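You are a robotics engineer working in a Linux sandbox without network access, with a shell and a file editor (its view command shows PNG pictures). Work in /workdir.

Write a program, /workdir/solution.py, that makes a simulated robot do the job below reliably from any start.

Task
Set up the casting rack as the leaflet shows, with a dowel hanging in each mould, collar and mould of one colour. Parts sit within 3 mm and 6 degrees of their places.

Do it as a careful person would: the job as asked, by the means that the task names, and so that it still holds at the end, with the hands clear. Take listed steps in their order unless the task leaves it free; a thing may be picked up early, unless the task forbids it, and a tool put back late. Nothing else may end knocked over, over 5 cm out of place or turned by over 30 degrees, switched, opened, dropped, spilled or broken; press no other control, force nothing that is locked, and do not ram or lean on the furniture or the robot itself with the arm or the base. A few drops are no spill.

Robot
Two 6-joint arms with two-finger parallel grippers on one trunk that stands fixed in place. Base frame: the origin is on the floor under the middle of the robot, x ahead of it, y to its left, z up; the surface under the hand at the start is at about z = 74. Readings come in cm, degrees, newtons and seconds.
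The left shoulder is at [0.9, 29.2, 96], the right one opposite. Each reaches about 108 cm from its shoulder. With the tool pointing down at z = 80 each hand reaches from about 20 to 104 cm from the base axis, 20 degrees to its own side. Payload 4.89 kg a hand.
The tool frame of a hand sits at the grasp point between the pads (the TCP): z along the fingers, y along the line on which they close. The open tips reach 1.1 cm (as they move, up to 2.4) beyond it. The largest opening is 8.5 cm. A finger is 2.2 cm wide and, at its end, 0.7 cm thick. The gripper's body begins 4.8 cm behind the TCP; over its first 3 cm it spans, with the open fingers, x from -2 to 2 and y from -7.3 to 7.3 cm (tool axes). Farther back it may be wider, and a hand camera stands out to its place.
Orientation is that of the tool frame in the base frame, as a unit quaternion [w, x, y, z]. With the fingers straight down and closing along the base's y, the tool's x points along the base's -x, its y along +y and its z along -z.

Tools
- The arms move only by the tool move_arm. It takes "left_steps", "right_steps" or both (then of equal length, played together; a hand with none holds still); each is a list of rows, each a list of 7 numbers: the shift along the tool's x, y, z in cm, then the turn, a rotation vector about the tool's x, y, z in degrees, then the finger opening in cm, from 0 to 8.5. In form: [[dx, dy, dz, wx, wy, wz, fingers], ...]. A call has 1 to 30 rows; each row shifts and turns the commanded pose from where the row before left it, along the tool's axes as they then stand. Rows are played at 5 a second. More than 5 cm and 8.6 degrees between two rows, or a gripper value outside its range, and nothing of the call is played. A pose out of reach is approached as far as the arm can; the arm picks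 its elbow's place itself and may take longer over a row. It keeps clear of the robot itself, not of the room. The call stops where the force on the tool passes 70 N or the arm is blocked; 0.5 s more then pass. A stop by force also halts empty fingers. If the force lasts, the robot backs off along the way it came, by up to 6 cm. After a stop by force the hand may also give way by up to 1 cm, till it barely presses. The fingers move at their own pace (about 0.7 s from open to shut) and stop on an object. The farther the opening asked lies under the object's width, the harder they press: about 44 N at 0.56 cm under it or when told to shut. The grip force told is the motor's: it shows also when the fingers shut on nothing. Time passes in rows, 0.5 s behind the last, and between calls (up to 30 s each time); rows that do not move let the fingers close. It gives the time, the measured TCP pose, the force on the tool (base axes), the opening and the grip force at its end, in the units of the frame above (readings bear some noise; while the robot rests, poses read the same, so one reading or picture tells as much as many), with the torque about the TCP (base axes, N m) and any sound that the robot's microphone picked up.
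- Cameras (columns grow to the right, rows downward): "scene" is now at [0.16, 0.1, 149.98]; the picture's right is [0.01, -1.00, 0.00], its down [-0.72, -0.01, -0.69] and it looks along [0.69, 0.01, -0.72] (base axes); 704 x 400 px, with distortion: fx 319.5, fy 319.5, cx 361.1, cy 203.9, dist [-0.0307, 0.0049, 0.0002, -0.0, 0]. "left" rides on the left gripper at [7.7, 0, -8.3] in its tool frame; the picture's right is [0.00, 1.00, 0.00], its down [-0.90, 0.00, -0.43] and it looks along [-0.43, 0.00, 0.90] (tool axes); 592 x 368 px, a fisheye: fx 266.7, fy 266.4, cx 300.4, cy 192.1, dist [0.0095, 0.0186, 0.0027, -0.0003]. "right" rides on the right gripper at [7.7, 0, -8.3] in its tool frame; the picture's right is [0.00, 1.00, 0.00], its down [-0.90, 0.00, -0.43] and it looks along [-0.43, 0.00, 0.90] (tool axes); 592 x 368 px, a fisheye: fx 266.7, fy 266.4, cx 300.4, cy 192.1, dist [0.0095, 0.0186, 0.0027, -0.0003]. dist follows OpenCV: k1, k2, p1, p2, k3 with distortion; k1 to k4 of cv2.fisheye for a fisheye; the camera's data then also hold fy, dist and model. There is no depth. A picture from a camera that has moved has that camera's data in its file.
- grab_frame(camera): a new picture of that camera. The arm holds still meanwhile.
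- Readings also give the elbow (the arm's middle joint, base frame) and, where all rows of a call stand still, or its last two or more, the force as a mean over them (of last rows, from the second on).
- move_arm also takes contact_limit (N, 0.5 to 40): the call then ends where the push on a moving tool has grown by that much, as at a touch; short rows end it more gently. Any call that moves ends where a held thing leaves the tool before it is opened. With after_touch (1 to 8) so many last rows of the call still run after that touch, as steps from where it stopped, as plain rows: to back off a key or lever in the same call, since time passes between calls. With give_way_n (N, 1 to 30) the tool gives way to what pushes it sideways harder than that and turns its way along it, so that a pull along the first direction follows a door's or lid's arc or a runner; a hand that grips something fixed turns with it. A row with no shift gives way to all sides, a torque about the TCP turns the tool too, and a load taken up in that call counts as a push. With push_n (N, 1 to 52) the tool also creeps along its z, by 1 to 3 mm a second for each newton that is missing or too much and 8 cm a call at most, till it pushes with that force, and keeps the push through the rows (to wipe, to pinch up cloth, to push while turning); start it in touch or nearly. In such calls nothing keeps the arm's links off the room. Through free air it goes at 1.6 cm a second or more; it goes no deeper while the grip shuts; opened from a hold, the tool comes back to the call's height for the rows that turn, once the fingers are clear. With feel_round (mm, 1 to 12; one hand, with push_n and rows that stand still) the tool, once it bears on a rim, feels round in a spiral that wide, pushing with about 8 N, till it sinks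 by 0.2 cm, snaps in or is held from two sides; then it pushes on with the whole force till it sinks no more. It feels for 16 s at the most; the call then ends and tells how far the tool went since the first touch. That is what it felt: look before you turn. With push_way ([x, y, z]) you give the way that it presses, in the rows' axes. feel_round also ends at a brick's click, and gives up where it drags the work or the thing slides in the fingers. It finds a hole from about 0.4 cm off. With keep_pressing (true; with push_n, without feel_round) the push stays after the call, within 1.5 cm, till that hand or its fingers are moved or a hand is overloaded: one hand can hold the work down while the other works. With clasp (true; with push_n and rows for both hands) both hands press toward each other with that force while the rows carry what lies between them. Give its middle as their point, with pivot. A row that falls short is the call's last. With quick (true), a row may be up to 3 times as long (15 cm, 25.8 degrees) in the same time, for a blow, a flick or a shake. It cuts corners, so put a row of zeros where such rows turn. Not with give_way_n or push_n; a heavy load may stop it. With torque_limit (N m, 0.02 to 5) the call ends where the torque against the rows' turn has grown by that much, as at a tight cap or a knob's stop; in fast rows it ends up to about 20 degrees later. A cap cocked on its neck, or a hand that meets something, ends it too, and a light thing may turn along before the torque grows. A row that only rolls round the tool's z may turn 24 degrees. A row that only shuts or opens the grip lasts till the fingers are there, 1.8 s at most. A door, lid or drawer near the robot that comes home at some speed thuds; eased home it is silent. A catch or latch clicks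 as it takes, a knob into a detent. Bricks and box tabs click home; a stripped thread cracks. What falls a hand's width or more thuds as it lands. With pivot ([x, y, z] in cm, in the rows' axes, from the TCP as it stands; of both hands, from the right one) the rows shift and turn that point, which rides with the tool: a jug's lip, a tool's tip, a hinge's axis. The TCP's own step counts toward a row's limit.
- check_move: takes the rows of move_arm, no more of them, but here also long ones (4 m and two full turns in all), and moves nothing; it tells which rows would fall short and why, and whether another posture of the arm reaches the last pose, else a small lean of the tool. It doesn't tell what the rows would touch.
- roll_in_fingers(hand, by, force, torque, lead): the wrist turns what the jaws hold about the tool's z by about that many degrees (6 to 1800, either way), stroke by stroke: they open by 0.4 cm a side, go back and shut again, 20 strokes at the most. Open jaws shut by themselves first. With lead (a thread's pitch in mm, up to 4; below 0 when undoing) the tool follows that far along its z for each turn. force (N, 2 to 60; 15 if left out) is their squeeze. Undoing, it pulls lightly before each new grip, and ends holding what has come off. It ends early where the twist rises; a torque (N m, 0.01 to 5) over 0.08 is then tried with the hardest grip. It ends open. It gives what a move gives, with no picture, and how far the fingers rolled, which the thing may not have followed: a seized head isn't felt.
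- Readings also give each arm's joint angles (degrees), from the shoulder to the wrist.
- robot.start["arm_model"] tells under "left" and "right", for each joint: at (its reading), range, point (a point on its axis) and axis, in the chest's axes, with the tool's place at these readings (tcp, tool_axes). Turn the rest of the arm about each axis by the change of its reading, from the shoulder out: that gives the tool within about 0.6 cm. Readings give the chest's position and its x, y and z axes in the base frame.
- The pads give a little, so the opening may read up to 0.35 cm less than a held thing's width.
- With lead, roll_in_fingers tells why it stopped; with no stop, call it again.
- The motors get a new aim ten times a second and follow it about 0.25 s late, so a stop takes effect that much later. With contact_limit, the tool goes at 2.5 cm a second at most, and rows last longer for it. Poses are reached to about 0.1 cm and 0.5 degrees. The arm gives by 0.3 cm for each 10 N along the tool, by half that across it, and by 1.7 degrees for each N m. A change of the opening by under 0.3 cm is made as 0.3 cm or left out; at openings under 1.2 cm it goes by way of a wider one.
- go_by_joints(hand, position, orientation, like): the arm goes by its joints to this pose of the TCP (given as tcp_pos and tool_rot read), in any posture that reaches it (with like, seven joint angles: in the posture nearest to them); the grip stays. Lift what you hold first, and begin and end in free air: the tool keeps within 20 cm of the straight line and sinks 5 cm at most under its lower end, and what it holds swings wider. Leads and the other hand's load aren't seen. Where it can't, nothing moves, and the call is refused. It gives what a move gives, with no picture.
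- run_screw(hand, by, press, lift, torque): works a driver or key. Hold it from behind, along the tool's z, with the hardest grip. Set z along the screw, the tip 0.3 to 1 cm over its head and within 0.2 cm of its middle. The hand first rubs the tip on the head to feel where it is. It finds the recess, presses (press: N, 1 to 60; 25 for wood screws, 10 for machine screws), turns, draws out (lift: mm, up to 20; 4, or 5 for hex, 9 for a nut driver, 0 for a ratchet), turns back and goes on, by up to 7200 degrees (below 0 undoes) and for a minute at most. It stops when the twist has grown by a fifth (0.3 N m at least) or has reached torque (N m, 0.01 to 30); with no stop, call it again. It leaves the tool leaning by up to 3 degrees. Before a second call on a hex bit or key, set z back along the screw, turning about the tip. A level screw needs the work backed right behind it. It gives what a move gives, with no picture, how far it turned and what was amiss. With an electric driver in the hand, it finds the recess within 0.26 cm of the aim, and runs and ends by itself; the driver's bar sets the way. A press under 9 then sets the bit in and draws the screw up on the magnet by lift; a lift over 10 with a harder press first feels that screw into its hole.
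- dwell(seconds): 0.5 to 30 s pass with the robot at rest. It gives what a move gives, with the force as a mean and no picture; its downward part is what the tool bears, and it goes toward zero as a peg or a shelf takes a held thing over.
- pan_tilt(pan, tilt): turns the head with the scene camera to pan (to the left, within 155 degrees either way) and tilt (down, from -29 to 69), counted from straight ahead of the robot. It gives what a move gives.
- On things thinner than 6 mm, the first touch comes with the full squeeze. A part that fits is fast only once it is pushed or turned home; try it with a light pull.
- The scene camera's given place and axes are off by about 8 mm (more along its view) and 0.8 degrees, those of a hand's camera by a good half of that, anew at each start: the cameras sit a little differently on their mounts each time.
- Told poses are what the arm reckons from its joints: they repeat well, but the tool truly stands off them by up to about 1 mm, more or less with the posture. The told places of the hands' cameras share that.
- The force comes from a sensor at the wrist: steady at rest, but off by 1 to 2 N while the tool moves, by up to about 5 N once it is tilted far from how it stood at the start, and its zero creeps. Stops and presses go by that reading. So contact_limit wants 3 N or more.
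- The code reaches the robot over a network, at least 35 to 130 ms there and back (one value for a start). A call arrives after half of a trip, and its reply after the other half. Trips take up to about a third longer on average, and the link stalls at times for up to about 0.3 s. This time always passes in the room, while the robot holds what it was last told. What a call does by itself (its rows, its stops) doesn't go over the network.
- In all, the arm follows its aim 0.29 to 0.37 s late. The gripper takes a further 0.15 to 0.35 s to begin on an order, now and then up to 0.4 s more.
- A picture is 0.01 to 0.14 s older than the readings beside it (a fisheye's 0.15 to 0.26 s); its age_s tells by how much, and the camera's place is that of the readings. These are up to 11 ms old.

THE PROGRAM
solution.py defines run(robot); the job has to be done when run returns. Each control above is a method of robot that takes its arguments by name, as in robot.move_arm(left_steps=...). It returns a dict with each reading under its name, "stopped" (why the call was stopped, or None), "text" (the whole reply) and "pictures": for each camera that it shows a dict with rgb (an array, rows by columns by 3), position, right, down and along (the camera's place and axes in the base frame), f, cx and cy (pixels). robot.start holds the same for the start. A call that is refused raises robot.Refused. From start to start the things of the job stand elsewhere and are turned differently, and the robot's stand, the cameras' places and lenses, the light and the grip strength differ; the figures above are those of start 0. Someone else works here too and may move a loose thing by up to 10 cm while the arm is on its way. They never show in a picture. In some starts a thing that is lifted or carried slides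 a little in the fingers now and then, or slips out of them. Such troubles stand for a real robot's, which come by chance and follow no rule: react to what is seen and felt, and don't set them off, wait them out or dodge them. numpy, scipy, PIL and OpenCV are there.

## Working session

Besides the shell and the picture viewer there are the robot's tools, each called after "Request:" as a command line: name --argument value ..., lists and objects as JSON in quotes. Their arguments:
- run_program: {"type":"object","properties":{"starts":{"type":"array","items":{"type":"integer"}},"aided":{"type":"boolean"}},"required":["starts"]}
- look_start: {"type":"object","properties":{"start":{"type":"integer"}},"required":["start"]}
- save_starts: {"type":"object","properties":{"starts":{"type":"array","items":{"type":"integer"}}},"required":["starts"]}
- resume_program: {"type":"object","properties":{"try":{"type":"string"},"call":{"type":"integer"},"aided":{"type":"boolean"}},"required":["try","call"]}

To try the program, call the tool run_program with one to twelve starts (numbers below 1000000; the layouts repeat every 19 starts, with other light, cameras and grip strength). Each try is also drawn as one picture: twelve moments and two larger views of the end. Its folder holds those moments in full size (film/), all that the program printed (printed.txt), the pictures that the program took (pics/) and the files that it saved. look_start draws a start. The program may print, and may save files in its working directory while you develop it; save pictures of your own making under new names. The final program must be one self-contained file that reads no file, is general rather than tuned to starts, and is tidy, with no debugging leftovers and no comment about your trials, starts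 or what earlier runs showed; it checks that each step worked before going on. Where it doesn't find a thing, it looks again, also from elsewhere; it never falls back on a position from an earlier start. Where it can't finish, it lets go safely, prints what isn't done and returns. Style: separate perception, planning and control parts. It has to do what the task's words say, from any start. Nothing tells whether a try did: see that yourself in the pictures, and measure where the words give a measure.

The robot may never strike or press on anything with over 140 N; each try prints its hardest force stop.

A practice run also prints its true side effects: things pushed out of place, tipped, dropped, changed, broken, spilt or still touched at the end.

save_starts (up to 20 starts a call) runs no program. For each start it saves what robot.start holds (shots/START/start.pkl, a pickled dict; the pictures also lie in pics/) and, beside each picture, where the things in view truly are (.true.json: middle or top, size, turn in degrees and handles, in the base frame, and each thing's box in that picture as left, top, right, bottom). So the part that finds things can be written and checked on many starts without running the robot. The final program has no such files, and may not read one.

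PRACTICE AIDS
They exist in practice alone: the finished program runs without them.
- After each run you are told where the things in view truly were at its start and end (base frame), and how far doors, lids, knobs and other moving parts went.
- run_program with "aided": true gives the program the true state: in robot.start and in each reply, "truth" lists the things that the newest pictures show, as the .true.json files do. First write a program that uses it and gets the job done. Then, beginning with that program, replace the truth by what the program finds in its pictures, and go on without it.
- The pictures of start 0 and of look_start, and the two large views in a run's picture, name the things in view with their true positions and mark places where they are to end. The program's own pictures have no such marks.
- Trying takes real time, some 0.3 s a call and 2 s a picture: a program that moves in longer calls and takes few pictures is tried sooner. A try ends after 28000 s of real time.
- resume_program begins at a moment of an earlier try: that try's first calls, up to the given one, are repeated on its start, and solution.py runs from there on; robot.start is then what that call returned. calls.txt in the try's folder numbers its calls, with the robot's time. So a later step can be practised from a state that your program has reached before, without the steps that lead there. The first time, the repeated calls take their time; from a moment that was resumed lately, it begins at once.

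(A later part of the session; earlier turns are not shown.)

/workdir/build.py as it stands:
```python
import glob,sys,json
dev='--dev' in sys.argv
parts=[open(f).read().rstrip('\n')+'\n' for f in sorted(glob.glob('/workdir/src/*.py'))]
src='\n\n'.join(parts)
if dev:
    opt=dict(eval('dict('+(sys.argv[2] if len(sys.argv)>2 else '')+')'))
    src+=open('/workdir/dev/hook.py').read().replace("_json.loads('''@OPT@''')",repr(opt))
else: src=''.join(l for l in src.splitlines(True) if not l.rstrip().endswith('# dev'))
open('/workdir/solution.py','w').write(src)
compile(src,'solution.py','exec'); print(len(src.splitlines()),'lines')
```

```bash
cd /workdir; cat src/50_control.py src/60_job.py; cat dev/hook.py
```

```text
# ---------------------------------------------------------------------------
# Control: one arm
# ---------------------------------------------------------------------------

MOST_ROWS = 30
TOUCH, PRESS = 5.0, 16.0
SQUEEZE = 1.2
SETTLING = 0.3


class Setback(Exception):
    """A step didn't go as planned; the job looks again and goes on."""


class Load:
    """A part in a hand: its width there, the tool's pose in its frame, and where it was taken from."""

    def __init__(self, part, width, grip):
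        self.part, self.width, self.grip = part, width, grip
        self.origin = Spot(part.pose, STAND_TOP - DOWEL_STAND_FLOOR)
        self.tries = 0


class Arm:
    """Moves one hand and takes its pictures. aim is the pose that the hand was last told to take."""

    def __init__(self, robot, hand):
        self.robot, self.hand = robot, hand
        self.camera = Camera()
        self.load = self.dropped = None
        self.note(robot.start)
        self.aim, self.asked = self.pose, min(self.opening, WIDEST)

    def note(self, reply):
        w, x, y, z = reply[self.hand + "_tool_rot"]
        self.pose = Pose(reply[self.hand + "_tcp_pos"], Rotation.from_quat([x, y, z, w]).as_matrix())
        self.opening = reply[self.hand + "_grip_width"]
        self.force = np.array(reply[self.hand + "_force"])  # dev

    def play(self, poses, touch):
        """Plays poses as the rows of one call. Returns whether the hand got to the last one."""
        rows = [a.step_to(b).tolist() + [float(self.asked)] for a, b in zip([self.aim] + poses, poses)]
        try:
            reply = self.robot.move_arm(**{self.hand + "_steps": rows}, **({"contact_limit": touch} if touch else {}))
        except self.robot.Refused as refusal:
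            raise Setback(f"a move was refused ({refusal})") from refusal
        self.note(reply)
        arrived = not reply["stopped"] and np.linalg.norm(self.pose.p - poses[-1].p) < 1.0
        if not arrived and "force on the tool changed" not in str(reply["stopped"]): log("   stop", self.hand, (reply["stopped"] or reply["text"])[:110], self.force, (self.pose.p - poses[-1].p).round(2))  # dev
        self.aim = poses[-1] if arrived else self.pose
        if self.load:
            part = self.load.part
            part.pose = self.aim * self.load.grip.inverse()
            if self.opening < (self.load.width + self.asked) / 2:
                self.load, self.dropped = None, part
                raise Setback(f"the {part} slipped out of the fingers")
        return arrived

    def follow(self, poses, touch=None):
        """Follows poses, with touch ending at a push of that size. Returns whether the hand went all the way."""
        return all(self.play(poses[first:first + MOST_ROWS], touch) for first in range(0, len(poses), MOST_ROWS))

    def move(self, poses, touch=None):
        if not self.follow(poses, touch):
            raise Setback(f"the {self.hand} arm was stopped on its way")

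    def lower(self, poses, touch):
        """Follows poses that end straight downward, until a touch. The aim stays on that line, though the arm gives."""
        if not self.follow(poses, touch):
            offset = self.pose.p - poses[-1].p
            if np.hypot(*offset[:2]) < 0.4:
                self.aim = poses[-1].shifted(offset[2] * EZ)

    def open(self, opening, then=()):
        """Sets the fingers' opening, and then follows these poses."""
        self.load, self.asked = None, min(opening, WIDEST)
        self.move([self.aim] * 2 + list(then))

    def close_on(self, width):
        """Shuts the fingers on a part of this width. Returns whether they hold such a one."""
        self.asked = max(0.0, width - SQUEEZE)
        self.follow([self.aim] * 2)
        log("   grip", width, self.opening, self.force)  # dev
        return -0.5 < self.opening - width < 0.3

    def look(self):
        time.sleep(SETTLING)
        picture = self.robot.grab_frame(camera=self.hand)["pictures"][self.hand]
        view = View(picture, self.camera, self.opening)
        self.aim = view.tool
        return view
# ---------------------------------------------------------------------------
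# Control: the job
# ---------------------------------------------------------------------------

MOST_SETBACKS = 24
LOOK_HEIGHT = 2.0
ENTERED = {LEVEL: 0.14, JACKET: 0.14, MOULD: 0.14, UPRIGHT: 0.14, DOWEL: 0.5, BAR: np.inf}
TAP_ROUNDS = [[(0, 0), (-0.15, 0), (0.15, 0), (0, 0.15), (0, -0.15)],
              [(0, 0), (-0.14, 0.14), (-0.14, -0.14), (0.14, 0.14), (0.14, -0.14), (-0.3, 0), (0.3, 0)],
              [(0, 0), (0, 0.3), (0, -0.3), (-0.45, 0), (0.45, 0)]]
SINGLE_TAPS = [[tap] for tap in TAP_ROUNDS[0] + TAP_ROUNDS[1]]


class GiveUp(Exception):
    """The job can't be finished."""


class Job:
    """Works through the leaflet; after any setback it frees the hands, looks again and goes on."""

    def __init__(self, robot):
        self.arms = {hand: Arm(robot, hand) for hand in HANDS}
        self.scene = self.planner = self.impasse = None
        self.inspected = False

    def do(self):
        for _ in range(MOST_SETBACKS):
            try:
                if not self.scene:
                    self.survey()
                self.free_hands()
                self.find_missing()
                while self.scene.due_seats():
                    checkpoint(self)  # dev
                    self.advance()
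                if not self.inspected:
                    self.inspect()
                return
            except Setback as setback:
                print(f"Looking again: {setback}.")
        raise GiveUp("too many attempts failed")

    def finish(self):
        """Leaves the hands empty and clear, whatever came before."""
        for _ in range(4):
            try:
                if self.scene:
                    self.free_hands()
                for arm in self.arms.values():
                    self.park(arm)
                return
            except Setback as setback:
                print(f"While withdrawing: {setback}.")

    def undone(self):
        if not self.scene:
            return ["every step"]
        return [str(seat) for seat in itertools.chain(*self.scene.steps) if not seat.part]

    # -- Getting about -------------------------------------------------------

    def fly(self, arm, goal):
        """Moves an empty hand directly between poses high over the table."""
        while not Postures(arm.hand, [goal]).slack[0] > 2:
            goal = goal.shifted(-EX)
        arm.move(sweep([waypoint(arm.hand, arm.aim), waypoint(arm.hand, goal)]))

    def way(self, arm, goal, opening, start=None):
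        """The rows to a goal, with a pause at each corner."""
        legs = self.planner.route(arm.hand, start or arm.aim, goal, opening, arm.load)
        if not legs:
            raise Setback("there is no clear way")
        return [pose for leg in legs if leg for pose in leg + [leg[-1]] * (1 + (len(leg) > 1))]

    def travel(self, arm, goal):
        arm.move(self.way(arm, goal, arm.opening))

    def park(self, arm):
        goal = tool_pose(52, 48 * SIDES[arm.hand], 30)
        if np.linalg.norm(arm.aim.p - goal.p) > 3:
            self.travel(arm, goal) if self.planner else self.fly(arm, goal)

    def call(self, hand):
        """The arm of this hand, with the other one out of its way."""
        self.park(self.arms[HANDS[hand == HANDS[0]]])
        return self.arms[hand]

    # -- Looking -------------------------------------------------------------

    def survey(self):
        """Finds the base, calibrates the cameras on it, and finds everything else."""
        views, base = [], None
        for x, y, height in ((58, 32, 34), (52, 18, 38), (62, 42, 38)):
            for hand, arm in self.arms.items():
                self.fly(arm, tool_pose(x, y * SIDES[hand], height))
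                views.append(arm.look())
            base = find_base(Chart(views, *AREA))
            if base:
                break
        else:
            raise GiveUp("the base wasn't found")
        x, y, _ = base.pose.p
        for hand, side in SIDES.items():
            arm = self.call(hand)
            for dx, dy, height, yaw in ((-8, 33 * side, 22, 0), (12, 33 * side, 24, 0), (-2, 8 * side + 5, 18, 80),
                                        (-3, 8 * side, 23, 0), (-2, 8 * side - 5, 18, -80)):
                self.fly(arm, tool_pose(x + dx, y + dy, height, yaw))
                views.append(arm.look())
        base = calibrate(base, [arm.camera for arm in self.arms.values()], views)
        labels, clarity = read_labels(base, views)
        chart = Chart(views, *AREA)
        scene = Scene(base, rack_seats(labels))
        if not convincing(evidence(base, views, ())) or clarity < 0.4 or not scene.chart_room(chart):
            raise Setback("the base and its surroundings weren't made out")
        scene.search(chart, 1.05)
        scene.chart_clutter(chart)
        self.scene, self.planner = scene, Planner(scene)
        log("survey", base.pose.p.round(2), round(base.pose.yaw, 2), labels, [str(Body(a, None, c)) for a, c, _ in scene.missing()])  # dev

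    def look_from(self, hand, pose):
        """A picture from this pose, with the fingers wide open."""
        arm = self.call(hand)
        arm.open(WIDEST, self.way(arm, pose, WIDEST))
        return arm.look()

    def find_missing(self):
        """Looks for the parts that aren't accounted for, first where one was lost and then over the whole table."""
        outlooks, chart = self.planner.outlooks(self.scene.last_loss), Chart([], *AREA)
        for least in np.linspace(1.15, 0.95, MOST_OUTLOOKS // 3):
            if not self.scene.missing():
                break
            views = [self.look_from(*outlook) for outlook in itertools.islice(outlooks, 3)]
            for part in self.scene.gone(views):
                self.scene.forget(part)
            chart.views += views
            self.scene.search(chart, least)
            log("  find", [(str(p), p.middle.round(1), round(p.pose.tilt)) for p in self.scene.parts[-1:]], [str(Body(a, None, c)) for a, c, _ in self.scene.missing()])  # dev

    def confirm(self, arm, part, reach):
        """Looks at a part that is to be picked up, and at its neighbours."""
        view = arm.look()
        seen = self.scene.sighting(part, view, reach)
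        absent = [other for other in self.scene.gone([view]) if other is not part] + [part] * (not seen)
        for other in absent:
            self.scene.forget(other)
        if absent:
            raise Setback(f"the {absent[-1]} isn't where it was")
        shift = np.linalg.norm(seen.middle - part.middle)
        log("   seen", (seen.middle - part.middle).round(2), ev(seen, view, self.scene.bodies(part)))  # dev
        part.pose = seen.pose
        if shift > 0.7:
            raise Setback(f"the {part} has shifted")
        return view

    def sight_rack(self, view, seat):
        """Notes where this view shows the base and what is to carry a seat's part."""
        base = self.scene.sighting(self.scene.base, view, 0.5) or self.scene.base_anew([view])
        log("   rack", base and (base.pose.p - self.scene.base.pose.p).round(2), base and round(base.pose.yaw - self.scene.base.pose.yaw, 2), ev(base, view, self.scene.bodies(self.scene.base)))  # dev
        if base:
            self.scene.move_rack(base.pose)
        for support in seat.supports:
            seen = self.scene.sighting(support.part, view, 0)
            log("   support", seen and (seen.pose.p - support.part.pose.p).round(2), ev(seen, view, self.scene.bodies(support.part)))  # dev
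            if seen:
                support.part.pose = seen.pose

    def inspect(self):
        """Looks the finished rack over."""
        x, y, _ = self.scene.base.middle
        hand = HANDS[int(y < 0)]
        poses = [self.planner.viewpoint(hand, tool_pose(x - 12, y + aside, 24, pitch=25)) for aside in (9, -9)]
        views = [self.look_from(hand, pose) for pose in poses if pose]
        base = self.scene.sighting(self.scene.base, views[-1], 0.5) or self.scene.base_anew(views) if views else None
        if not base:
            raise Setback("the base doesn't show")
        self.scene.move_rack(base.pose)
        amiss, self.inspected = self.scene.unseated(views), True
        for part in amiss:
            self.scene.forget(part)
        if amiss:
            raise Setback(f"the {amiss[0]} no longer shows in its place")

    # -- Handling ------------------------------------------------------------

    def advance(self):
        """Brings one part to its seat, or a step nearer to it."""
        seats = self.scene.due_seats()
        move = self.planner.next_move(seats)
        if not move:
            trouble = f"no way was found to bring the {seats[0]} to its place"
            if seats == self.impasse:
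                raise GiveUp(trouble)
            self.impasse = seats
            for part in [part for part in self.scene.parts if part.shape is seats[0].shape and not part.seat]:
                self.scene.forget(part)
            raise Setback(trouble)
        place, transfer = move
        self.inspected = False
        arm = self.call(transfer.hand)
        log(transfer.part, isinstance(place, Spot) and place.pose.p.round(0), arm.hand, round(transfer.cost, 1), transfer.width, waypoint(arm.hand, transfer.part.pose * transfer.grip).round(0), round(transfer.shortfall, 2))  # dev
        target = place.target(self.scene.base) * Pose.flat(0, 0, 0, transfer.twist)
        self.planner.tried += [(arm.hand, pose * transfer.grip) for pose in (transfer.part.pose, target)]
        self.take(arm, transfer)
        self.put(arm, place, transfer.twist, transfer.shortfall)
        self.planner.tried.clear()
        if isinstance(place, Spot):
            raise Setback(f"the {transfer.part} had to be set down on the way")

    def take(self, arm, transfer):
        """Closes the fingers on a part."""
        part = transfer.part
        tool = part.pose * transfer.grip
        tips = tool.to_world(pad_corners(transfer.width))[:, 2].min()
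        over = part.skin[:, 2].max() + 1.5 - tips
        hover = tool.shifted(max(TABLE_Z + TRAVEL_HEIGHT - tips, over) * upward(tool))
        arm.open(transfer.opening, self.way(arm, hover, transfer.opening))
        self.confirm(arm, part, 1.2)
        tool = part.pose * transfer.grip
        above, near = [tool.shifted(height * upward(tool)) for height in (over, 0.4)]
        arm.move(straight(arm.aim, above, 1.0) + straight(above, near, GUARDED_ROW) + straight(near, tool, GENTLE_ROW),
                 TOUCH)
        self.confirm(arm, part, 0.6)
        tool = Pose((part.pose * transfer.grip).p, arm.aim.R)
        if np.linalg.norm(tool.p - arm.aim.p) > 0.1:
            arm.follow(straight(arm.aim, tool, GENTLE_ROW), TOUCH)
        if not arm.close_on(transfer.width):
            self.scene.forget(part)
            raise Setback(f"the {part} wasn't gripped")
        arm.load = Load(part, transfer.width, closed_grip(transfer, arm.aim))

    def put(self, arm, place, twist, shortfall=0.0):
        """Carries the held part to a seat or a spot, lowers it in by sight and touch, and lets go of it."""
        part = arm.load.part
        target = place.target(self.scene.base) * Pose.flat(0, 0, 0, twist)
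        drawn = arm.aim.shifted((3.6 if part.shape is DOWEL and part.standing else 1.0) * upward(arm.aim))
        hover = (target * arm.load.grip).shifted((place.depth + LOOK_HEIGHT + 1.0) * EZ)
        rows = straight(arm.aim, drawn, 0.6) + self.way(arm, hover, arm.opening, drawn)
        for taps in SINGLE_TAPS if part.shape in (BAR, DOWEL) else TAP_ROUNDS:
            arm.move(rows + straight(rows[-1], rows[-1].shifted(-EZ), GUARDED_ROW))
            goal = self.line_up(arm, place)
            if self.insert(arm, goal, place, shortfall, taps):
                return self.leave(arm, place, shortfall)
            rise = max(1.5, goal.p[2] + place.depth + LOOK_HEIGHT + 1.0 - arm.aim.p[2])
            rows = straight(arm.aim, arm.aim.shifted(rise * EZ), 1.0)
        arm.move(rows)
        raise Setback(f"the {part} didn't go in")

    def line_up(self, arm, place):
        """Brings the held part over its place, as the camera shows both. Returns the tool's pose at that place."""
        load, part = arm.load, arm.load.part
        for _ in range(4):
            view = arm.look()
            seen = self.scene.held(part, view, load.grip)
            if not seen:
                raise Setback(f"the {part} doesn't show between the fingers")
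            log("   held", load.grip.inverse().step_to(view.tool.inverse() * seen.pose).round(2), ev(seen, view, self.scene.bodies(part)))  # dev
            part.pose, load.grip = seen.pose, seen.pose.inverse() * view.tool
            if isinstance(place, Seat):
                self.sight_rack(view, place)
            target = aligned(part.shape, place.target(self.scene.base), part.pose)
            over = target.shifted((place.depth + LOOK_HEIGHT) * EZ)
            errors = np.abs(over.to_world(part.shape.skin) - part.skin).max(0)
            log("   error", errors.round(2))  # dev
            if errors[:2].max() < 0.8 and errors[2] < 4.0:
                break
            arm.move(self.way(arm, over * load.grip, arm.opening) if errors[:2].max() > 3.0
                     else straight(arm.aim, over * load.grip, 1.0), TOUCH)
        return target * load.grip

    def insert(self, arm, goal, place, shortfall, taps):
        """Lowers the held part until it bears; while that is on a rim, tries again at the next of these offsets.

        A part that has entered but binds is pressed on. Returns whether it went all the way.
        """
        sideways = unit(goal.R[:, 1] * (1, 1, 0))
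        mouth, home = max(place.depth, shortfall), shortfall + place.slack
        for along, across in taps:
            aimed = goal.shifted(along * np.cross(EZ, sideways) + across * sideways)
            over, bottom = aimed.shifted((mouth + 0.4) * EZ), aimed.shifted((shortfall - 0.4) * EZ)
            poses = [arm.aim]
            if arm.aim.p[2] < over.p[2]:
                poses += straight(arm.aim, arm.aim.shifted((over.p[2] - arm.aim.p[2] + 0.3) * EZ), GUARDED_ROW)
            poses += straight(poses[-1], over, GUARDED_ROW) + [over]
            arm.lower(poses[1:] + descent(over, bottom), TOUCH)
            gap = arm.pose.p[2] - goal.p[2]
            log("   lowered", along, across, round(gap, 2), arm.force)  # dev
            if home <= gap < place.depth - ENTERED[arm.load.part.shape]:
                arm.lower(straight(arm.aim, bottom, GENTLE_ROW if gap < 2 else GUARDED_ROW / 2), PRESS)
                gap = arm.pose.p[2] - goal.p[2]
                log("   lowered", 9, 9, round(gap, 2), arm.force)  # dev
            if gap < home:
                return True
            if gap > mouth + 0.8:
                break
        return False

    def leave(self, arm, place, shortfall):
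        """Lets go of the held part, and checks that it sits in its place."""
        part, scene = arm.load.part, self.scene
        part.pose = aligned(part.shape, place.target(scene.base), part.pose)
        tips = arm.aim.to_world(pad_corners(arm.opening))[:, 2].min()
        clear = arm.aim.shifted((part.skin[:, 2].max() + shortfall + 2.5 - tips) * EZ)
        arm.open(arm.load.width + RELEASE_MARGIN, straight(arm.aim, clear, 1.0))
        view = arm.look()
        if isinstance(place, Seat):
            self.sight_rack(view, place)
        seen = scene.sighting(part, view, 0.5)
        log("   verify", seen and (seen.pose.p - place.target(scene.base).p).round(2), ev(seen, view, scene.bodies(part)))  # dev
        if not seen or isinstance(place, Seat) and not place.holds(seen, scene.base):
            scene.forget(part)
            raise Setback(f"the {part} doesn't sit in its place")
        part.pose = seen.pose
        scene.settle()

    def free_hands(self):
        """Sets down what a hand still holds, and raises the hands over the parts."""
        for arm in self.arms.values():
            if arm.load:
                self.unload(arm)
            if arm.dropped:
                self.scene.forget(arm.dropped)
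                arm.dropped = None
            lack = TABLE_Z + TRAVEL_HEIGHT + 2.5 - arm.aim.p[2]
            if lack > 0:
                arm.open(max(arm.opening + 1.0, arm.asked), straight(arm.aim, arm.aim.shifted(lack * upward(arm.aim)), 1.0))

    def unload(self, arm):
        """Puts the held part back or on a free spot; failing that, lowers it where it is until it bears."""
        load = arm.load
        way_out = load.tries < 3 and self.planner.unloading(arm.hand, load)
        load.origin, load.tries = None, load.tries + 1
        if way_out:
            return self.put(arm, *way_out)
        drop = load.part.skin[:, 2].min() - TABLE_Z + 0.5
        arm.follow(straight(arm.aim, arm.aim.shifted(-drop * EZ), GUARDED_ROW / 2), TOUCH)
        arm.dropped = load.part
        arm.open(load.width + RELEASE_MARGIN)


def run(robot):
    job = Job(robot)
    try:
        job.do()
    except GiveUp as reason:
        print(f"Stopped: {reason}.")
    job.finish()
    undone = job.undone()
    print("Not done: " + ", ".join(undone) + "." if undone else "The rack is set up.")


# ---- development hook ----
import pickle as _pickle, time as _time, traceback as _traceback, io as _io, os as _os, json as _json
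_CALLS = []
_OPT = _json.loads('''@OPT@''')
_SHAPES = {s.name: s for s in (BASE, LEVEL, JACKET, MOULD, UPRIGHT, BAR, DOWEL, LEAFLET)}
_BASE = [0]


def log(*a):
    print(f"[{len(_CALLS)}]", *a)


def ev(body, view, others):
    if not body:
        return None
    e = evidence(body, [view], others)
    return f"e{e.edges:.2f} p{e.paint:.2f} n{e.count}"


def _freeze(x, memo):
    if isinstance(x, Shape) and x.name in _SHAPES:
        return ("shape", x.name)
    if isinstance(x, (list, tuple)):
        return (type(x).__name__, [_freeze(y, memo) for y in x])
    if type(x).__name__ in ("Scene", "Body", "Pose", "Seat", "Shape", "Box", "Rod", "Clutter", "Camera"):
        if id(x) in memo:
            return ("ref", id(x))
        memo[id(x)] = 1
        return ("obj", (id(x), type(x).__name__, {k: _freeze(v, memo) for k, v in x.__dict__.items()}))
    return ("raw", x)


def _thaw(t, memo):
    k, v = t
    if k == "shape":
        return _SHAPES[v]
    if k in ("list", "tuple"):
        return (list if k == "list" else tuple)(_thaw(y, memo) for y in v)
    if k == "ref":
        return memo[v]
    if k == "obj":
        x = memo[v[0]] = object.__new__(globals()[v[1]])
        x.__dict__.update({a: _thaw(b, memo) for a, b in v[2].items()})
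        return x
    return v


def checkpoint(job):
    import gzip
    state = [job.scene] + [[a.camera, a.aim, a.asked] for a in job.arms.values()]
    _pickle.dump(_freeze(state, {}), gzip.open(f"state{len(_CALLS)}.gz", "wb", 1))


def _restore(job, path):
    import gzip
    state = _thaw(_pickle.load(gzip.open(path)), {})
    job.scene, job.planner = state[0], Planner(state[0])
    for a, (a.camera, a.aim, a.asked) in zip(job.arms.values(), state[1:]):
        pass
    for seat in itertools.chain(*job.scene.steps):
        seat.slack = np.clip(0.4 * seat.depth, 0.3, 0.6)


class _Recorder:
    def __init__(self, robot):
        self._robot, self.start, self.Refused = robot, robot.start, robot.Refused

    def __getattr__(self, name):
        def call(**kw):
            t = _time.time()
            reply = getattr(self._robot, name)(**kw)
            kept = dict(reply, real=_time.time() - t)
            kept["pictures"] = {c: {k: v for k, v in p.items() if k != "rgb"} for c, p in reply.get("pictures", {}).items()}
            _CALLS.append((name, kw, kept))
            if name == "grab_frame":
                cv2.imwrite(f"c{len(_CALLS)}.png", np.asarray(reply["pictures"][kw["camera"]]["rgb"])[..., ::-1])
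            return reply
        return call


_init, _due = Job.__init__, Scene.due_seats


def _new_init(self, robot):
    _init(self, robot)
    if _OPT.get("state"):
        _restore(self, _OPT["state"])


def _new_due(self):
    empty = [[s for s in seats if not s.part] for k, seats in enumerate(self.steps) if k not in _OPT.get("skip", [])]
    return next(filter(None, empty), [])


Job.__init__, Scene.due_seats = _new_init, _new_due
if _OPT.get("skip"):
    Job.inspect = lambda self: None
_move, _leave, _DROPS, _SEATED = Arm.move, Job.leave, list(_OPT.get("drop", [])), [0]


class _Enough(BaseException):
    pass


def _new_move(self, poses, touch=None):
    if self.load and _DROPS and _DROPS[0][0] in self.load.part.shape.name and len(poses) > 8 and not touch:
        _, share, lift, pitch = (_DROPS.pop(0) + (0, 0))[:4]
        if share is not None:
            self.follow(poses[:max(2, int(share * len(poses)))])
            if lift:
                up = self.aim.shifted(lift * EZ)
                self.follow(straight(self.aim, up) + straight(up, Pose(up.p, about(EY, -pitch) @ up.R)))
            part, asked, self.load = self.load.part, self.asked, None
            log("DROP", part, part.middle.round(1))
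            self.asked = asked + SQUEEZE + 0.7
            self.follow([self.aim] * 2)
            self.asked, self.dropped = asked, part
            self.follow([self.aim] * 2)
            if lift:
                self.follow(straight(self.aim, up.shifted(6 * EZ)))
            raise Setback(f"the {part} slipped out of the fingers")
    return _move(self, poses, touch)


def _new_leave(self, arm, place, shortfall):
    _leave(self, arm, place, shortfall)
    _SEATED[0] += isinstance(place, Seat)
    if _SEATED[0] >= _OPT.get("seats", 999):
        raise _Enough()


Arm.move, Job.leave = _new_move, _new_leave
exec(_OPT.get("exec", ""))
_run = run


def run(robot):
    t = _time.time()
    try:
        _run(_Recorder(robot))
    except _Enough:
        print("Stopped: enough")
    except Exception:
        print(_traceback.format_exc())
    finally:
        _pickle.dump((dict({k: v for k, v in robot.start.items() if k != "pictures"}, opt=_OPT), _CALLS), open("calls.pkl", "wb"))
        print("real time", round(_time.time() - t), "cpu", round(_time.process_time()), "calls", len(_CALLS))
```

```bash
cd /workdir; python3 build.py --dev ""; cat dev/q.sh
```

```text
2233 lines
#!/bin/bash
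# short form: only picks, setbacks, taps and large in-hand changes
python3 - "$@" <<'P'
import sys,re
for d in sys.argv[1:]:
    print('==',d); line=''
    for l in open(d+'/printed.txt'):
        l=re.sub(r' +',' ',l.rstrip()).replace('[ ','[').replace(' ]',']')
        m=re.match(r'\[(\d+)\] (\w+)(.*)',l)
        if not m:
            if re.match(r'Look|Stop|Not|While|The|real|Trace| File|\w*Error',l): print(line); line=''; print(l[:150])
            continue
        n,k,r=m.groups(); nums=[float(x) for x in re.findall(r'-?\d+\.?\d*(?:e-?\d+)?',r)]
        if k in('scores','rack','support','error','inspect','grip','band','merit'):
            if k=='rack' and ('None' in r or max(map(abs,nums[:2]))>.15): line+=f' RACK{n}{r[:24]}'
            if k=='grip' and abs(nums[0]-nums[1])>.15: line+=f' GRIP{nums[:2]}'
        elif k=='seen':
            if 'None' in r or max(map(abs,nums[:2]))>.3 or nums[3]<.7: line+=f' seen{n}{r}'
        elif k=='held':
            if max(map(abs,nums[:3]))>.15 or nums[6]<.75: line+=f' held{n}{r[:-10]}'
        elif k=='lowered': line+=f' L{nums[2]}'+(f'@{nums[0]},{nums[1]}' if nums[0] or nums[1] else '')
        elif k=='verify':
            if 'None' in r or max(map(abs,nums[:2]))>.2 or nums[3]<.75: line+=f' verify{n}{r}'
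        elif k=='stop': line+=f' STOP{n}{r[:70]}'
        else:
            if line: print(line)
            line=f'[{n}] {k}{r}'.replace(' False','').replace('. ',' ').replace('.]',']').replace('] 0.0',']')[:150]
    print(line)
P
```

Request:
run_program --starts '[29,30,31]'

```text
start 29: the program ran to its end; ended at 595 s after 213 calls; force stops 0; side effects: none; picture: runs/020_start29/film.png
truly, at the start (base frame, cm): casting rack base middle [72.1, 2.4, 75.1], turned -95.0 degrees; round spirit level middle [64.0, -23.3, 74.9], turned -82.0 degrees; mould jacket middle [59.1, 38.6, 75.7], turned 176.0 degrees; silicone mould middle [72.5, -29.6, 76.4], turned -179.0 degrees; collared dowel middle [85.5, -35.0, 80.4], turned 101.0 degrees; mould jacket middle [69.2, 41.9, 75.7], turned 25.0 degrees; silicone mould middle [53.4, -20.4, 76.4], turned 88.0 degrees; collared dowel middle [86.4, -39.0, 80.4], turned 101.0 degrees; mould jacket middle [50.6, 20.3, 75.7], turned -70.0 degrees; silicone mould middle [58.5, -34.7, 76.4], turned -164.0 degrees; collared dowel middle [84.0, -26.6, 80.4], turned 101.0 degrees; mould jacket middle [60.2, 28.3, 75.7], turned -168.0 degrees; silicone mould middle [71.9, -37.6, 76.4], turned 117.0 degrees; collared dowel middle [84.5, -30.8, 80.4], turned 101.0 degrees; rack upright middle [68.7, 32.5, 80.0], turned -101.0 degrees; rack upright middle [91.0, 30.4, 80.0], turned -106.0 degrees
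truly, at the end (base frame, cm): casting rack base middle [72.1, 2.4, 75.1], turned -95.0 degrees; round spirit level middle [70.4, -15.5, 76.5], turned -82.0 degrees; mould jacket middle [72.0, 1.4, 77.0], turned 146.0 degrees; silicone mould middle [73.3, 14.9, 77.7], turned -149.0 degrees; collared dowel middle [73.3, 14.9, 83.0], turned -167.0 degrees; mould jacket middle [72.6, 8.0, 77.0], turned -5.0 degrees; silicone mould middle [72.6, 8.0, 77.7], turned 103.0 degrees; collared dowel middle [72.7, 8.0, 83.0], turned 132.0 degrees; mould jacket middle [71.3, -5.4, 77.0], turned -85.0 degrees; silicone mould middle [71.9, 1.4, 77.7], turned -134.0 degrees; collared dowel middle [72.1, 1.3, 83.0], turned 115.0 degrees; mould jacket middle [73.3, 14.9, 77.0], turned -168.0 degrees; silicone mould middle [71.3, -5.4, 77.7], turned 146.0 degrees; collared dowel middle [71.5, -5.4, 83.0], turned 115.0 degrees; rack upright middle [70.9, -10.9, 80.7], turned -95.0 degrees; rack upright middle [73.8, 20.4, 80.7], turned -95.0 degrees
1.5 0.32
[188]    scores [0.99 0.95 0.92 0.92]
[188]    band -0.1 0.34
[188]    held [-0.03  0.27  0.    1.39 -0.02  0.  ] e0.86 p0.91 n69
[188]    rack [-0.05  0.02  0.  ] -0.04 e0.94 p0.99 n142
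[188]    support [-0.02 -0.06  0.  ] e0.97 p0.98 n96
[188]    error [0.09 0.36 0.08]
[190]    lowered 0 0 -0.15 [-0.6 -0.1  4.3]
[192]    rack [0.03 0.02 0.  ] 0.02 e0.98 p0.98 n122
[192]    support [ 0.03 -0.    0.  ] e0.92 p0.98 n89
[192]    verify [ 0.15 -0.07 -0.  ] e0.83 p0.85 n59
[192] teal dowel False right 0.0 1.78 [ 84. -31.  86.  15.   1.  -1.] 0.0
[194]    seen [-0.06  0.09  0.  ] e0.87 p0.85 n72
[196]    seen [ 0.08  0.01 -0.  ] e0.92 p0.91 n70
[197]    grip 1.78 1.8 [-0.3 -0.7  1.5]
[199]    band -1.0 0.25
[199]    scores [0.86 0.84 0.83 0.91]
[199]    band -4.5 0.25
[199]    held [ 0.33  0.   -0.55 -1.09  0.84  0.01] e0.78 p0.74 n70
[199]    rack [ 0.02 -0.08  0.  ] 0.04 e0.96 p0.98 n180
[199]    support [0.03 0.05 0.  ] e0.80 p0.99 n164
[199]    error [0.32 0.41 0.71]
[200]    lowered 0 0 8.43 [-0.4 -0.2  1.8]
[201]    lowered 9 9 8.13 [-0.5  0.3 -0.3]
[203]    band 1.2 0.3
[203]    scores [0.82 0.78 0.88 0.92]
[203]    band -3.2 0.32
[203]    held [-0.5  -0.11  0.66  0.03  1.03  0.02] e0.87 p0.91 n71
[203]    rack [0.04 0.01 0.  ] -0.01 e0.95 p0.98 n185
[203]    support [-0.  0.  0.] e0.79 p0.99 n167
[203]    error [0.45 0.29 0.79]
[205]    lowered -0.15 0 -0.22 [-0.7  0.1  2.3]
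[207]    rack [-0.05  0.01  0.  ] -0.02 e0.98 p0.98 n192
[207]    support [0.01 0.03 0.  ] e0.97 p0.98 n108
[207]    verify [ 0.14  0.06 -0.  ] e0.90 p0.85 n59
[212]    inspect upright [ 0.79  0.94 81.  ] [0.05 0.   0.  ] 0.0
[212]    inspect upright [ 0.78  0.99 84.  ] [0.01 0.01 0.  ] 0.0
[212]    inspect purple mould [  0.8    0.96 171.  ] [ 0.   -0.02  0.  ] 0.0
[212]    inspect yellow mould [  0.84   0.82 170.  ] [ 0.   -0.11  0.  ] 0.0
[212]    inspect pink mould [  0.83   0.99 169.  ] [-0.1   0.01  0.  ] 0.0
[212]    inspect teal mould [  0.83   0.91 169.  ] [-0.09  0.03  0.  ] 0.0
[212]    inspect purple dowel [  0.86   0.98 132.  ] [ 0.09  0.03 -0.  ] 1.7
[212]    inspect yellow dowel [  0.91   0.98 131.  ] [ 0.12 -0.02 -0.  ] 1.4
[212]    inspect pink dowel [  0.86   0.98 118.  ] [ 0.11 -0.01 -0.  ] 0.9
[212]    inspect teal dowel [  0.82   0.98 129.  ] [0.16 0.07 0.  ] 1.4
[212]    inspect spirit level [ 0.8   0.98 98.  ] [-0.06  0.02  0.  ] 0.0
[212]    inspect bar [  0.94   0.99 314.  ] [ 0.03 -0.01  0.  ] 0.0
The rack is set up.
real time 921 cpu 30 calls 213

start 30: the program ran to its end; ended at 419 s after 148 calls; force stops 0; side effects: none; picture: runs/020_start30/film.png
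truly, at the start (base frame, cm): casting rack base middle [67.0, -3.9, 75.1], turned -92.0 degrees; round spirit level middle [57.6, -45.9, 74.9], turned 82.0 degrees; mould jacket middle [46.9, 1.3, 75.7], turned 140.0 degrees; silicone mould middle [47.4, -35.2, 76.4], turned 40.0 degrees; collared dowel middle [80.0, -40.1, 80.4], turned 106.0 degrees; mould jacket middle [65.4, 35.4, 75.7], turned 44.0 degrees; silicone mould middle [56.0, -27.5, 76.4], turned -40.0 degrees; collared dowel middle [81.3, -44.0, 80.4], turned 106.0 degrees; mould jacket middle [53.0, 26.8, 75.7], turned 95.0 degrees; silicone mould middle [57.9, -39.0, 76.4], turned 45.0 degrees; collared dowel middle [77.8, -31.9, 80.4], turned 106.0 degrees; mould jacket middle [63.9, 21.8, 75.7], turned -94.0 degrees; silicone mould middle [66.1, -40.4, 76.4], turned -100.0 degrees; collared dowel middle [78.7, -36.0, 80.4], turned 106.0 degrees; rack upright middle [57.5, 20.5, 80.0], turned 107.0 degrees; rack upright middle [91.6, 23.4, 80.0], turned 169.0 degrees
truly, at the end (base frame, cm): casting rack base middle [67.0, -3.9, 75.1], turned -92.0 degrees; round spirit level middle [66.4, -21.8, 76.5], turned 112.0 degrees; mould jacket middle [66.7, -11.8, 77.0], turned 140.0 degrees; silicone mould middle [67.4, 8.6, 77.7], turned 85.0 degrees; collared dowel middle [80.0, -40.1, 80.4], turned 106.0 degrees; mould jacket middle [67.0, -4.9, 77.0], turned 14.0 degrees; silicone mould middle [67.2, 1.7, 77.7], turned -10.0 degrees; collared dowel middle [81.3, -44.0, 80.4], turned 106.0 degrees; mould jacket middle [67.1, 1.8, 77.0], turned 66.0 degrees; silicone mould middle [67.0, -5.0, 77.7], turned 75.0 degrees; collared dowel middle [77.8, -31.9, 80.4], turned 106.0 degrees; mould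 jacket middle [67.4, 8.6, 77.0], turned -78.0 degrees; silicone mould middle [66.7, -11.8, 77.7], turned -66.0 degrees; collared dowel middle [78.7, -36.0, 80.4], turned 106.0 degrees; rack upright middle [66.5, -17.2, 80.7], turned 88.0 degrees; rack upright middle [91.6, 23.4, 80.0], turned 169.0 degrees
0.99 n187
[99]    support None None
[99]    verify [-0.01 -0.06  0.  ] e0.87 p0.98 n88
[99] pink mould False right 0.1 4.8 [ 58. -39.  80.  15.  -0.   0.] 0.0
[101]    seen [-0.02  0.02  0.  ] e0.89 p0.98 n101
[103]    seen [-0.01  0.03  0.  ] e0.83 p0.98 n109
[104]    grip 4.8 4.72 [-0.1 -0.3  1.1]
[106]    scores [0.87 0.83 0.82 0.81]
[106]    held [-0.02  0.   -0.   -0.17 -0.05  0.  ] e0.79 p0.98 n98
[106]    rack [ 0.02 -0.01  0.  ] 0.02 e0.97 p0.98 n186
[106]    support [-0.03 -0.05  0.  ] e0.82 p0.81 n46
[106]    error [0.02 0.04 0.04]
[107]    lowered 0 0 0.01 [ 0.  -0.2  1.4]
[109]    rack [-0.04  0.02  0.  ] -0.02 e0.98 p0.99 n187
[109]    support None None
[109]    verify [ 0.03 -0.01  0.  ] e0.84 p0.98 n88
[109] teal mould False right 0.1 4.8 [ 66. -40.  80.  15.  -0.   0.] 0.0
[111]    seen [-0.02 -0.01  0.  ] e0.91 p0.98 n101
Looking again: the teal mould isn't where it was.
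[120]    merit teal mould 1.56
[120]   find [('teal mould', array([ 59.6, -40.3,  76.4]), 0)] []
[120] teal mould False right 0.2 4.8 [ 60. -40.  80.  45.  -0.   0.] 0.0
[122]    seen [-0.02 -0.01  0.  ] e0.93 p0.98 n102
[124]    seen [-0.03  0.03  0.  ] e0.90 p0.98 n109
[125]    grip 4.8 4.87 [-0.2 -0.2  0.8]
[127]    scores [0.88 0.83 0.81 0.84]
[127]    held [-0.03  0.02 -0.   -0.07 -0.07 -0.  ] e0.81 p0.98 n102
[127]    rack [ 0.02 -0.04  0.  ] -0.03 e0.94 p0.99 n131
[127]    support [-0.02 -0.05  0.  ] e0.92 p0.88 n46
[127]    error [0.03 0.02 0.14]
[128]    lowered 0 0 0.0 [0.5 0.  1.4]
[130]    rack [-0.01  0.02  0.  ] 0.0 e0.95 p0.99 n133
[130]    support None None
[130]    verify [0.04 0.02 0.  ] e0.87 p0.98 n88
[130] upright False right 0.1 1.8 [58. 21. 83. 17. -0.  0.] 0.0
[132]    seen [0.1  0.14 0.  ] e0.78 p0.90 n84
[134]    seen [ 0.01 -0.02  0.  ] e0.83 p0.98 n81
[135]    grip 1.8 1.81 [-0.1  0.   0.9]
[137]    scores [0.99 0.95 0.92 0.92]
[137]    held [ 0.03 -0.   -0.   -0.08  0.1  -0.03] e0.92 p0.98 n58
[137]    rack [ 0.01 -0.01  0.  ] 0.07 e0.98 p0.99 n242
[137]    error [0.11 0.01 2.98]
[138]    lowered 0 0 -0.04 [0.2 0.3 1.3]
[140]    rack [-0.01 -0.    0.  ] -0.03 e0.98 p0.99 n249
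[140]    verify [-0.02  0.01  0.  ] e0.86 p0.93 n73
Looking again: no way was found to bring the upright to its place.
[147]    merit upright 1.54
[147]   find [('upright', array([91.7, 23.4, 80. ]), 0)] []
Stopped: no way was found to bring the upright to its place.
Not done: upright, bar, purple dowel, yellow dowel, pink dowel, teal dowel.
real time 609 cpu 37 calls 148

start 31: the program ran to its end; ended at 612 s after 215 calls; force stops 0; side effects: none; picture: runs/020_start31/film.png
truly, at the start (base frame, cm): casting rack base middle [66.0, 2.3, 75.1], turned -86.0 degrees; round spirit level middle [47.0, -7.2, 74.9], turned -16.0 degrees; mould jacket middle [63.9, 30.1, 75.7], turned -15.0 degrees; silicone mould middle [66.7, -33.9, 76.4], turned 146.0 degrees; collared dowel middle [76.7, -34.2, 80.4], turned 90.0 degrees; mould jacket middle [54.0, 33.7, 75.7], turned -92.0 degrees; silicone mould middle [54.1, -31.5, 76.4], turned -150.0 degrees; collared dowel middle [76.9, -38.3, 80.4], turned 90.0 degrees; mould jacket middle [90.3, 38.9, 75.7], turned -88.0 degrees; silicone mould middle [91.3, -31.3, 76.4], turned -92.0 degrees; collared dowel middle [76.8, -25.7, 80.4], turned 90.0 degrees; mould jacket middle [54.4, 24.4, 75.7], turned 74.0 degrees; silicone mould middle [69.3, -24.0, 76.4], turned -174.0 degrees; collared dowel middle [76.5, -29.9, 80.4], turned 90.0 degrees; rack upright middle [65.5, 36.0, 80.0], turned 102.0 degrees; rack upright middle [75.7, 18.0, 80.0], turned -40.0 degrees
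truly, at the end (base frame, cm): casting rack base middle [66.0, 2.3, 75.1], turned -86.0 degrees; round spirit level middle [67.3, -15.6, 76.5], turned -16.0 degrees; mould jacket middle [65.1, 14.7, 77.0], turned -15.0 degrees; silicone mould middle [65.2, 14.7, 77.7], turned -169.0 degrees; collared dowel middle [65.1, 14.8, 83.0], turned 135.0 degrees; mould jacket middle [66.1, 1.2, 77.0], turned -123.0 degrees; silicone mould middle [65.5, 7.9, 77.7], turned -120.0 degrees; collared dowel middle [65.5, 8.0, 83.0], turned 135.0 degrees; mould jacket middle [65.5, 8.0, 77.0], turned -118.0 degrees; silicone mould middle [66.2, 1.2, 77.7], turned -68.0 degrees; collared dowel middle [66.1, 1.2, 83.0], turned 105.0 degrees; mould jacket middle [66.6, -5.6, 77.0], turned 37.0 degrees; silicone mould middle [66.6, -5.6, 77.7], turned -144.0 degrees; collared dowel middle [66.5, -5.6, 83.0], turned 105.0 degrees; rack upright middle [64.6, 20.2, 80.7], turned 94.0 degrees; rack upright middle [67.0, -11.1, 80.7], turned -86.0 degrees
2  0.  ] -0.01 e0.97 p0.97 n159
[186]    support [-0.08 -0.05  0.  ] e0.97 p0.98 n154
[186]    verify [ 0.16 -0.11  0.  ] e0.87 p0.74 n58
[186] pink dowel False right 0.3 1.78 [ 77. -26.  86.  60.  -1.   1.] 0.0
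[188]    seen [ 0.02 -0.04  0.  ] e0.85 p0.85 n70
[190]    seen [-0.03 -0.01  0.  ] e0.93 p0.91 n70
[191]    grip 1.78 1.81 [-0.2  0.1  0. ]
[193]    band -1.0 0.34
[193]    scores [0.99 0.95 0.92 0.92]
[193]    band -0.2 0.35
[193]    held [ 0.08  0.16  0.    0.76 -0.68 -0.  ] e0.92 p0.91 n70
[193]    rack [-0.01 -0.02  0.  ] -0.03 e0.97 p0.98 n178
[193]    support [ 0.02 -0.03  0.  ] e0.94 p0.98 n111
[193]    error [0.05 0.28 0.06]
[195]    lowered 0 0 0.02 [-0.4 -0.4  0.5]
[197]    rack [0.   0.04 0.  ] -0.0 e0.97 p0.96 n163
[197]    support [-0.02 -0.    0.  ] e0.92 p0.98 n90
[197]    verify [ 0.1  -0.03 -0.  ] e0.90 p0.85 n58
[197] teal dowel False right 0.0 1.78 [ 76. -30.  86.   0.   1.   0.] 0.0
[199]    seen [ 0.38  0.06 -0.  ] e0.86 p0.85 n70
[201]    seen [-0.08 -0.04  0.  ] e0.85 p0.85 n70
[203]    grip 1.78 1.81 [-0.5  0.   0.1]
[205]    band -1.5 0.24
[205]    scores [0.96 0.92 0.87 0.84]
[205]    band -0.4 0.25
[205]    held [ 0.25 -0.05  0.   -0.57 -1.19 -0.01] e0.88 p0.79 n72
[205]    rack [0.01 0.03 0.  ] 0.04 e0.96 p0.98 n187
[205]    support [ 0.01 -0.    0.  ] e0.96 p0.99 n178
[205]    error [0.13 0.07 0.06]
[207]    lowered 0 0 0.0 [ 0.1 -0.5  0.8]
[209]    rack [-0.01  0.01  0.  ] -0.01 e0.98 p0.98 n189
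[209]    support [-0.01  0.    0.  ] e0.97 p0.99 n153
[209]    verify [-0.01  0.02 -0.  ] e0.87 p0.74 n58
[214]    inspect upright [ 0.68  0.96 81.  ] [-0.13  0.01  0.  ] 0.0
[214]    inspect upright [ 0.77  0.96 80.  ] [-0.01 -0.02  0.  ] 0.0
[214]    inspect purple mould [  0.87   0.96 169.  ] [ 0.07 -0.06  0.  ] 0.0
[214]    inspect yellow mould [  0.91   0.86 171.  ] [-0.1  -0.04  0.  ] 0.0
[214]    inspect pink mould [  0.91   0.99 170.  ] [0.05 0.03 0.  ] 0.0
[214]    inspect teal mould [  0.86   0.91 169.  ] [ 0.03 -0.04  0.  ] 0.0
[214]    inspect purple dowel [  0.92   0.98 131.  ] [-0.04  0.03  0.  ] 0.2
[214]    inspect yellow dowel [  0.87   0.98 130.  ] [-0.1   0.06 -0.  ] 0.5
[214]    inspect pink dowel [  0.94   0.98 112.  ] [-0.04  0.04  0.  ] 0.4
[214]    inspect teal dowel [  0.96   0.98 132.  ] [-0.11  0.03  0.  ] 0.4
[214]    inspect spirit level [ 0.78  0.98 90.  ] [ 0.03 -0.06  0.  ] 0.0
[214]    inspect bar [  0.97   0.99 318.  ] [-0.   -0.06  0.  ] 0.0
The rack is set up.
real time 930 cpu 30 calls 215
```

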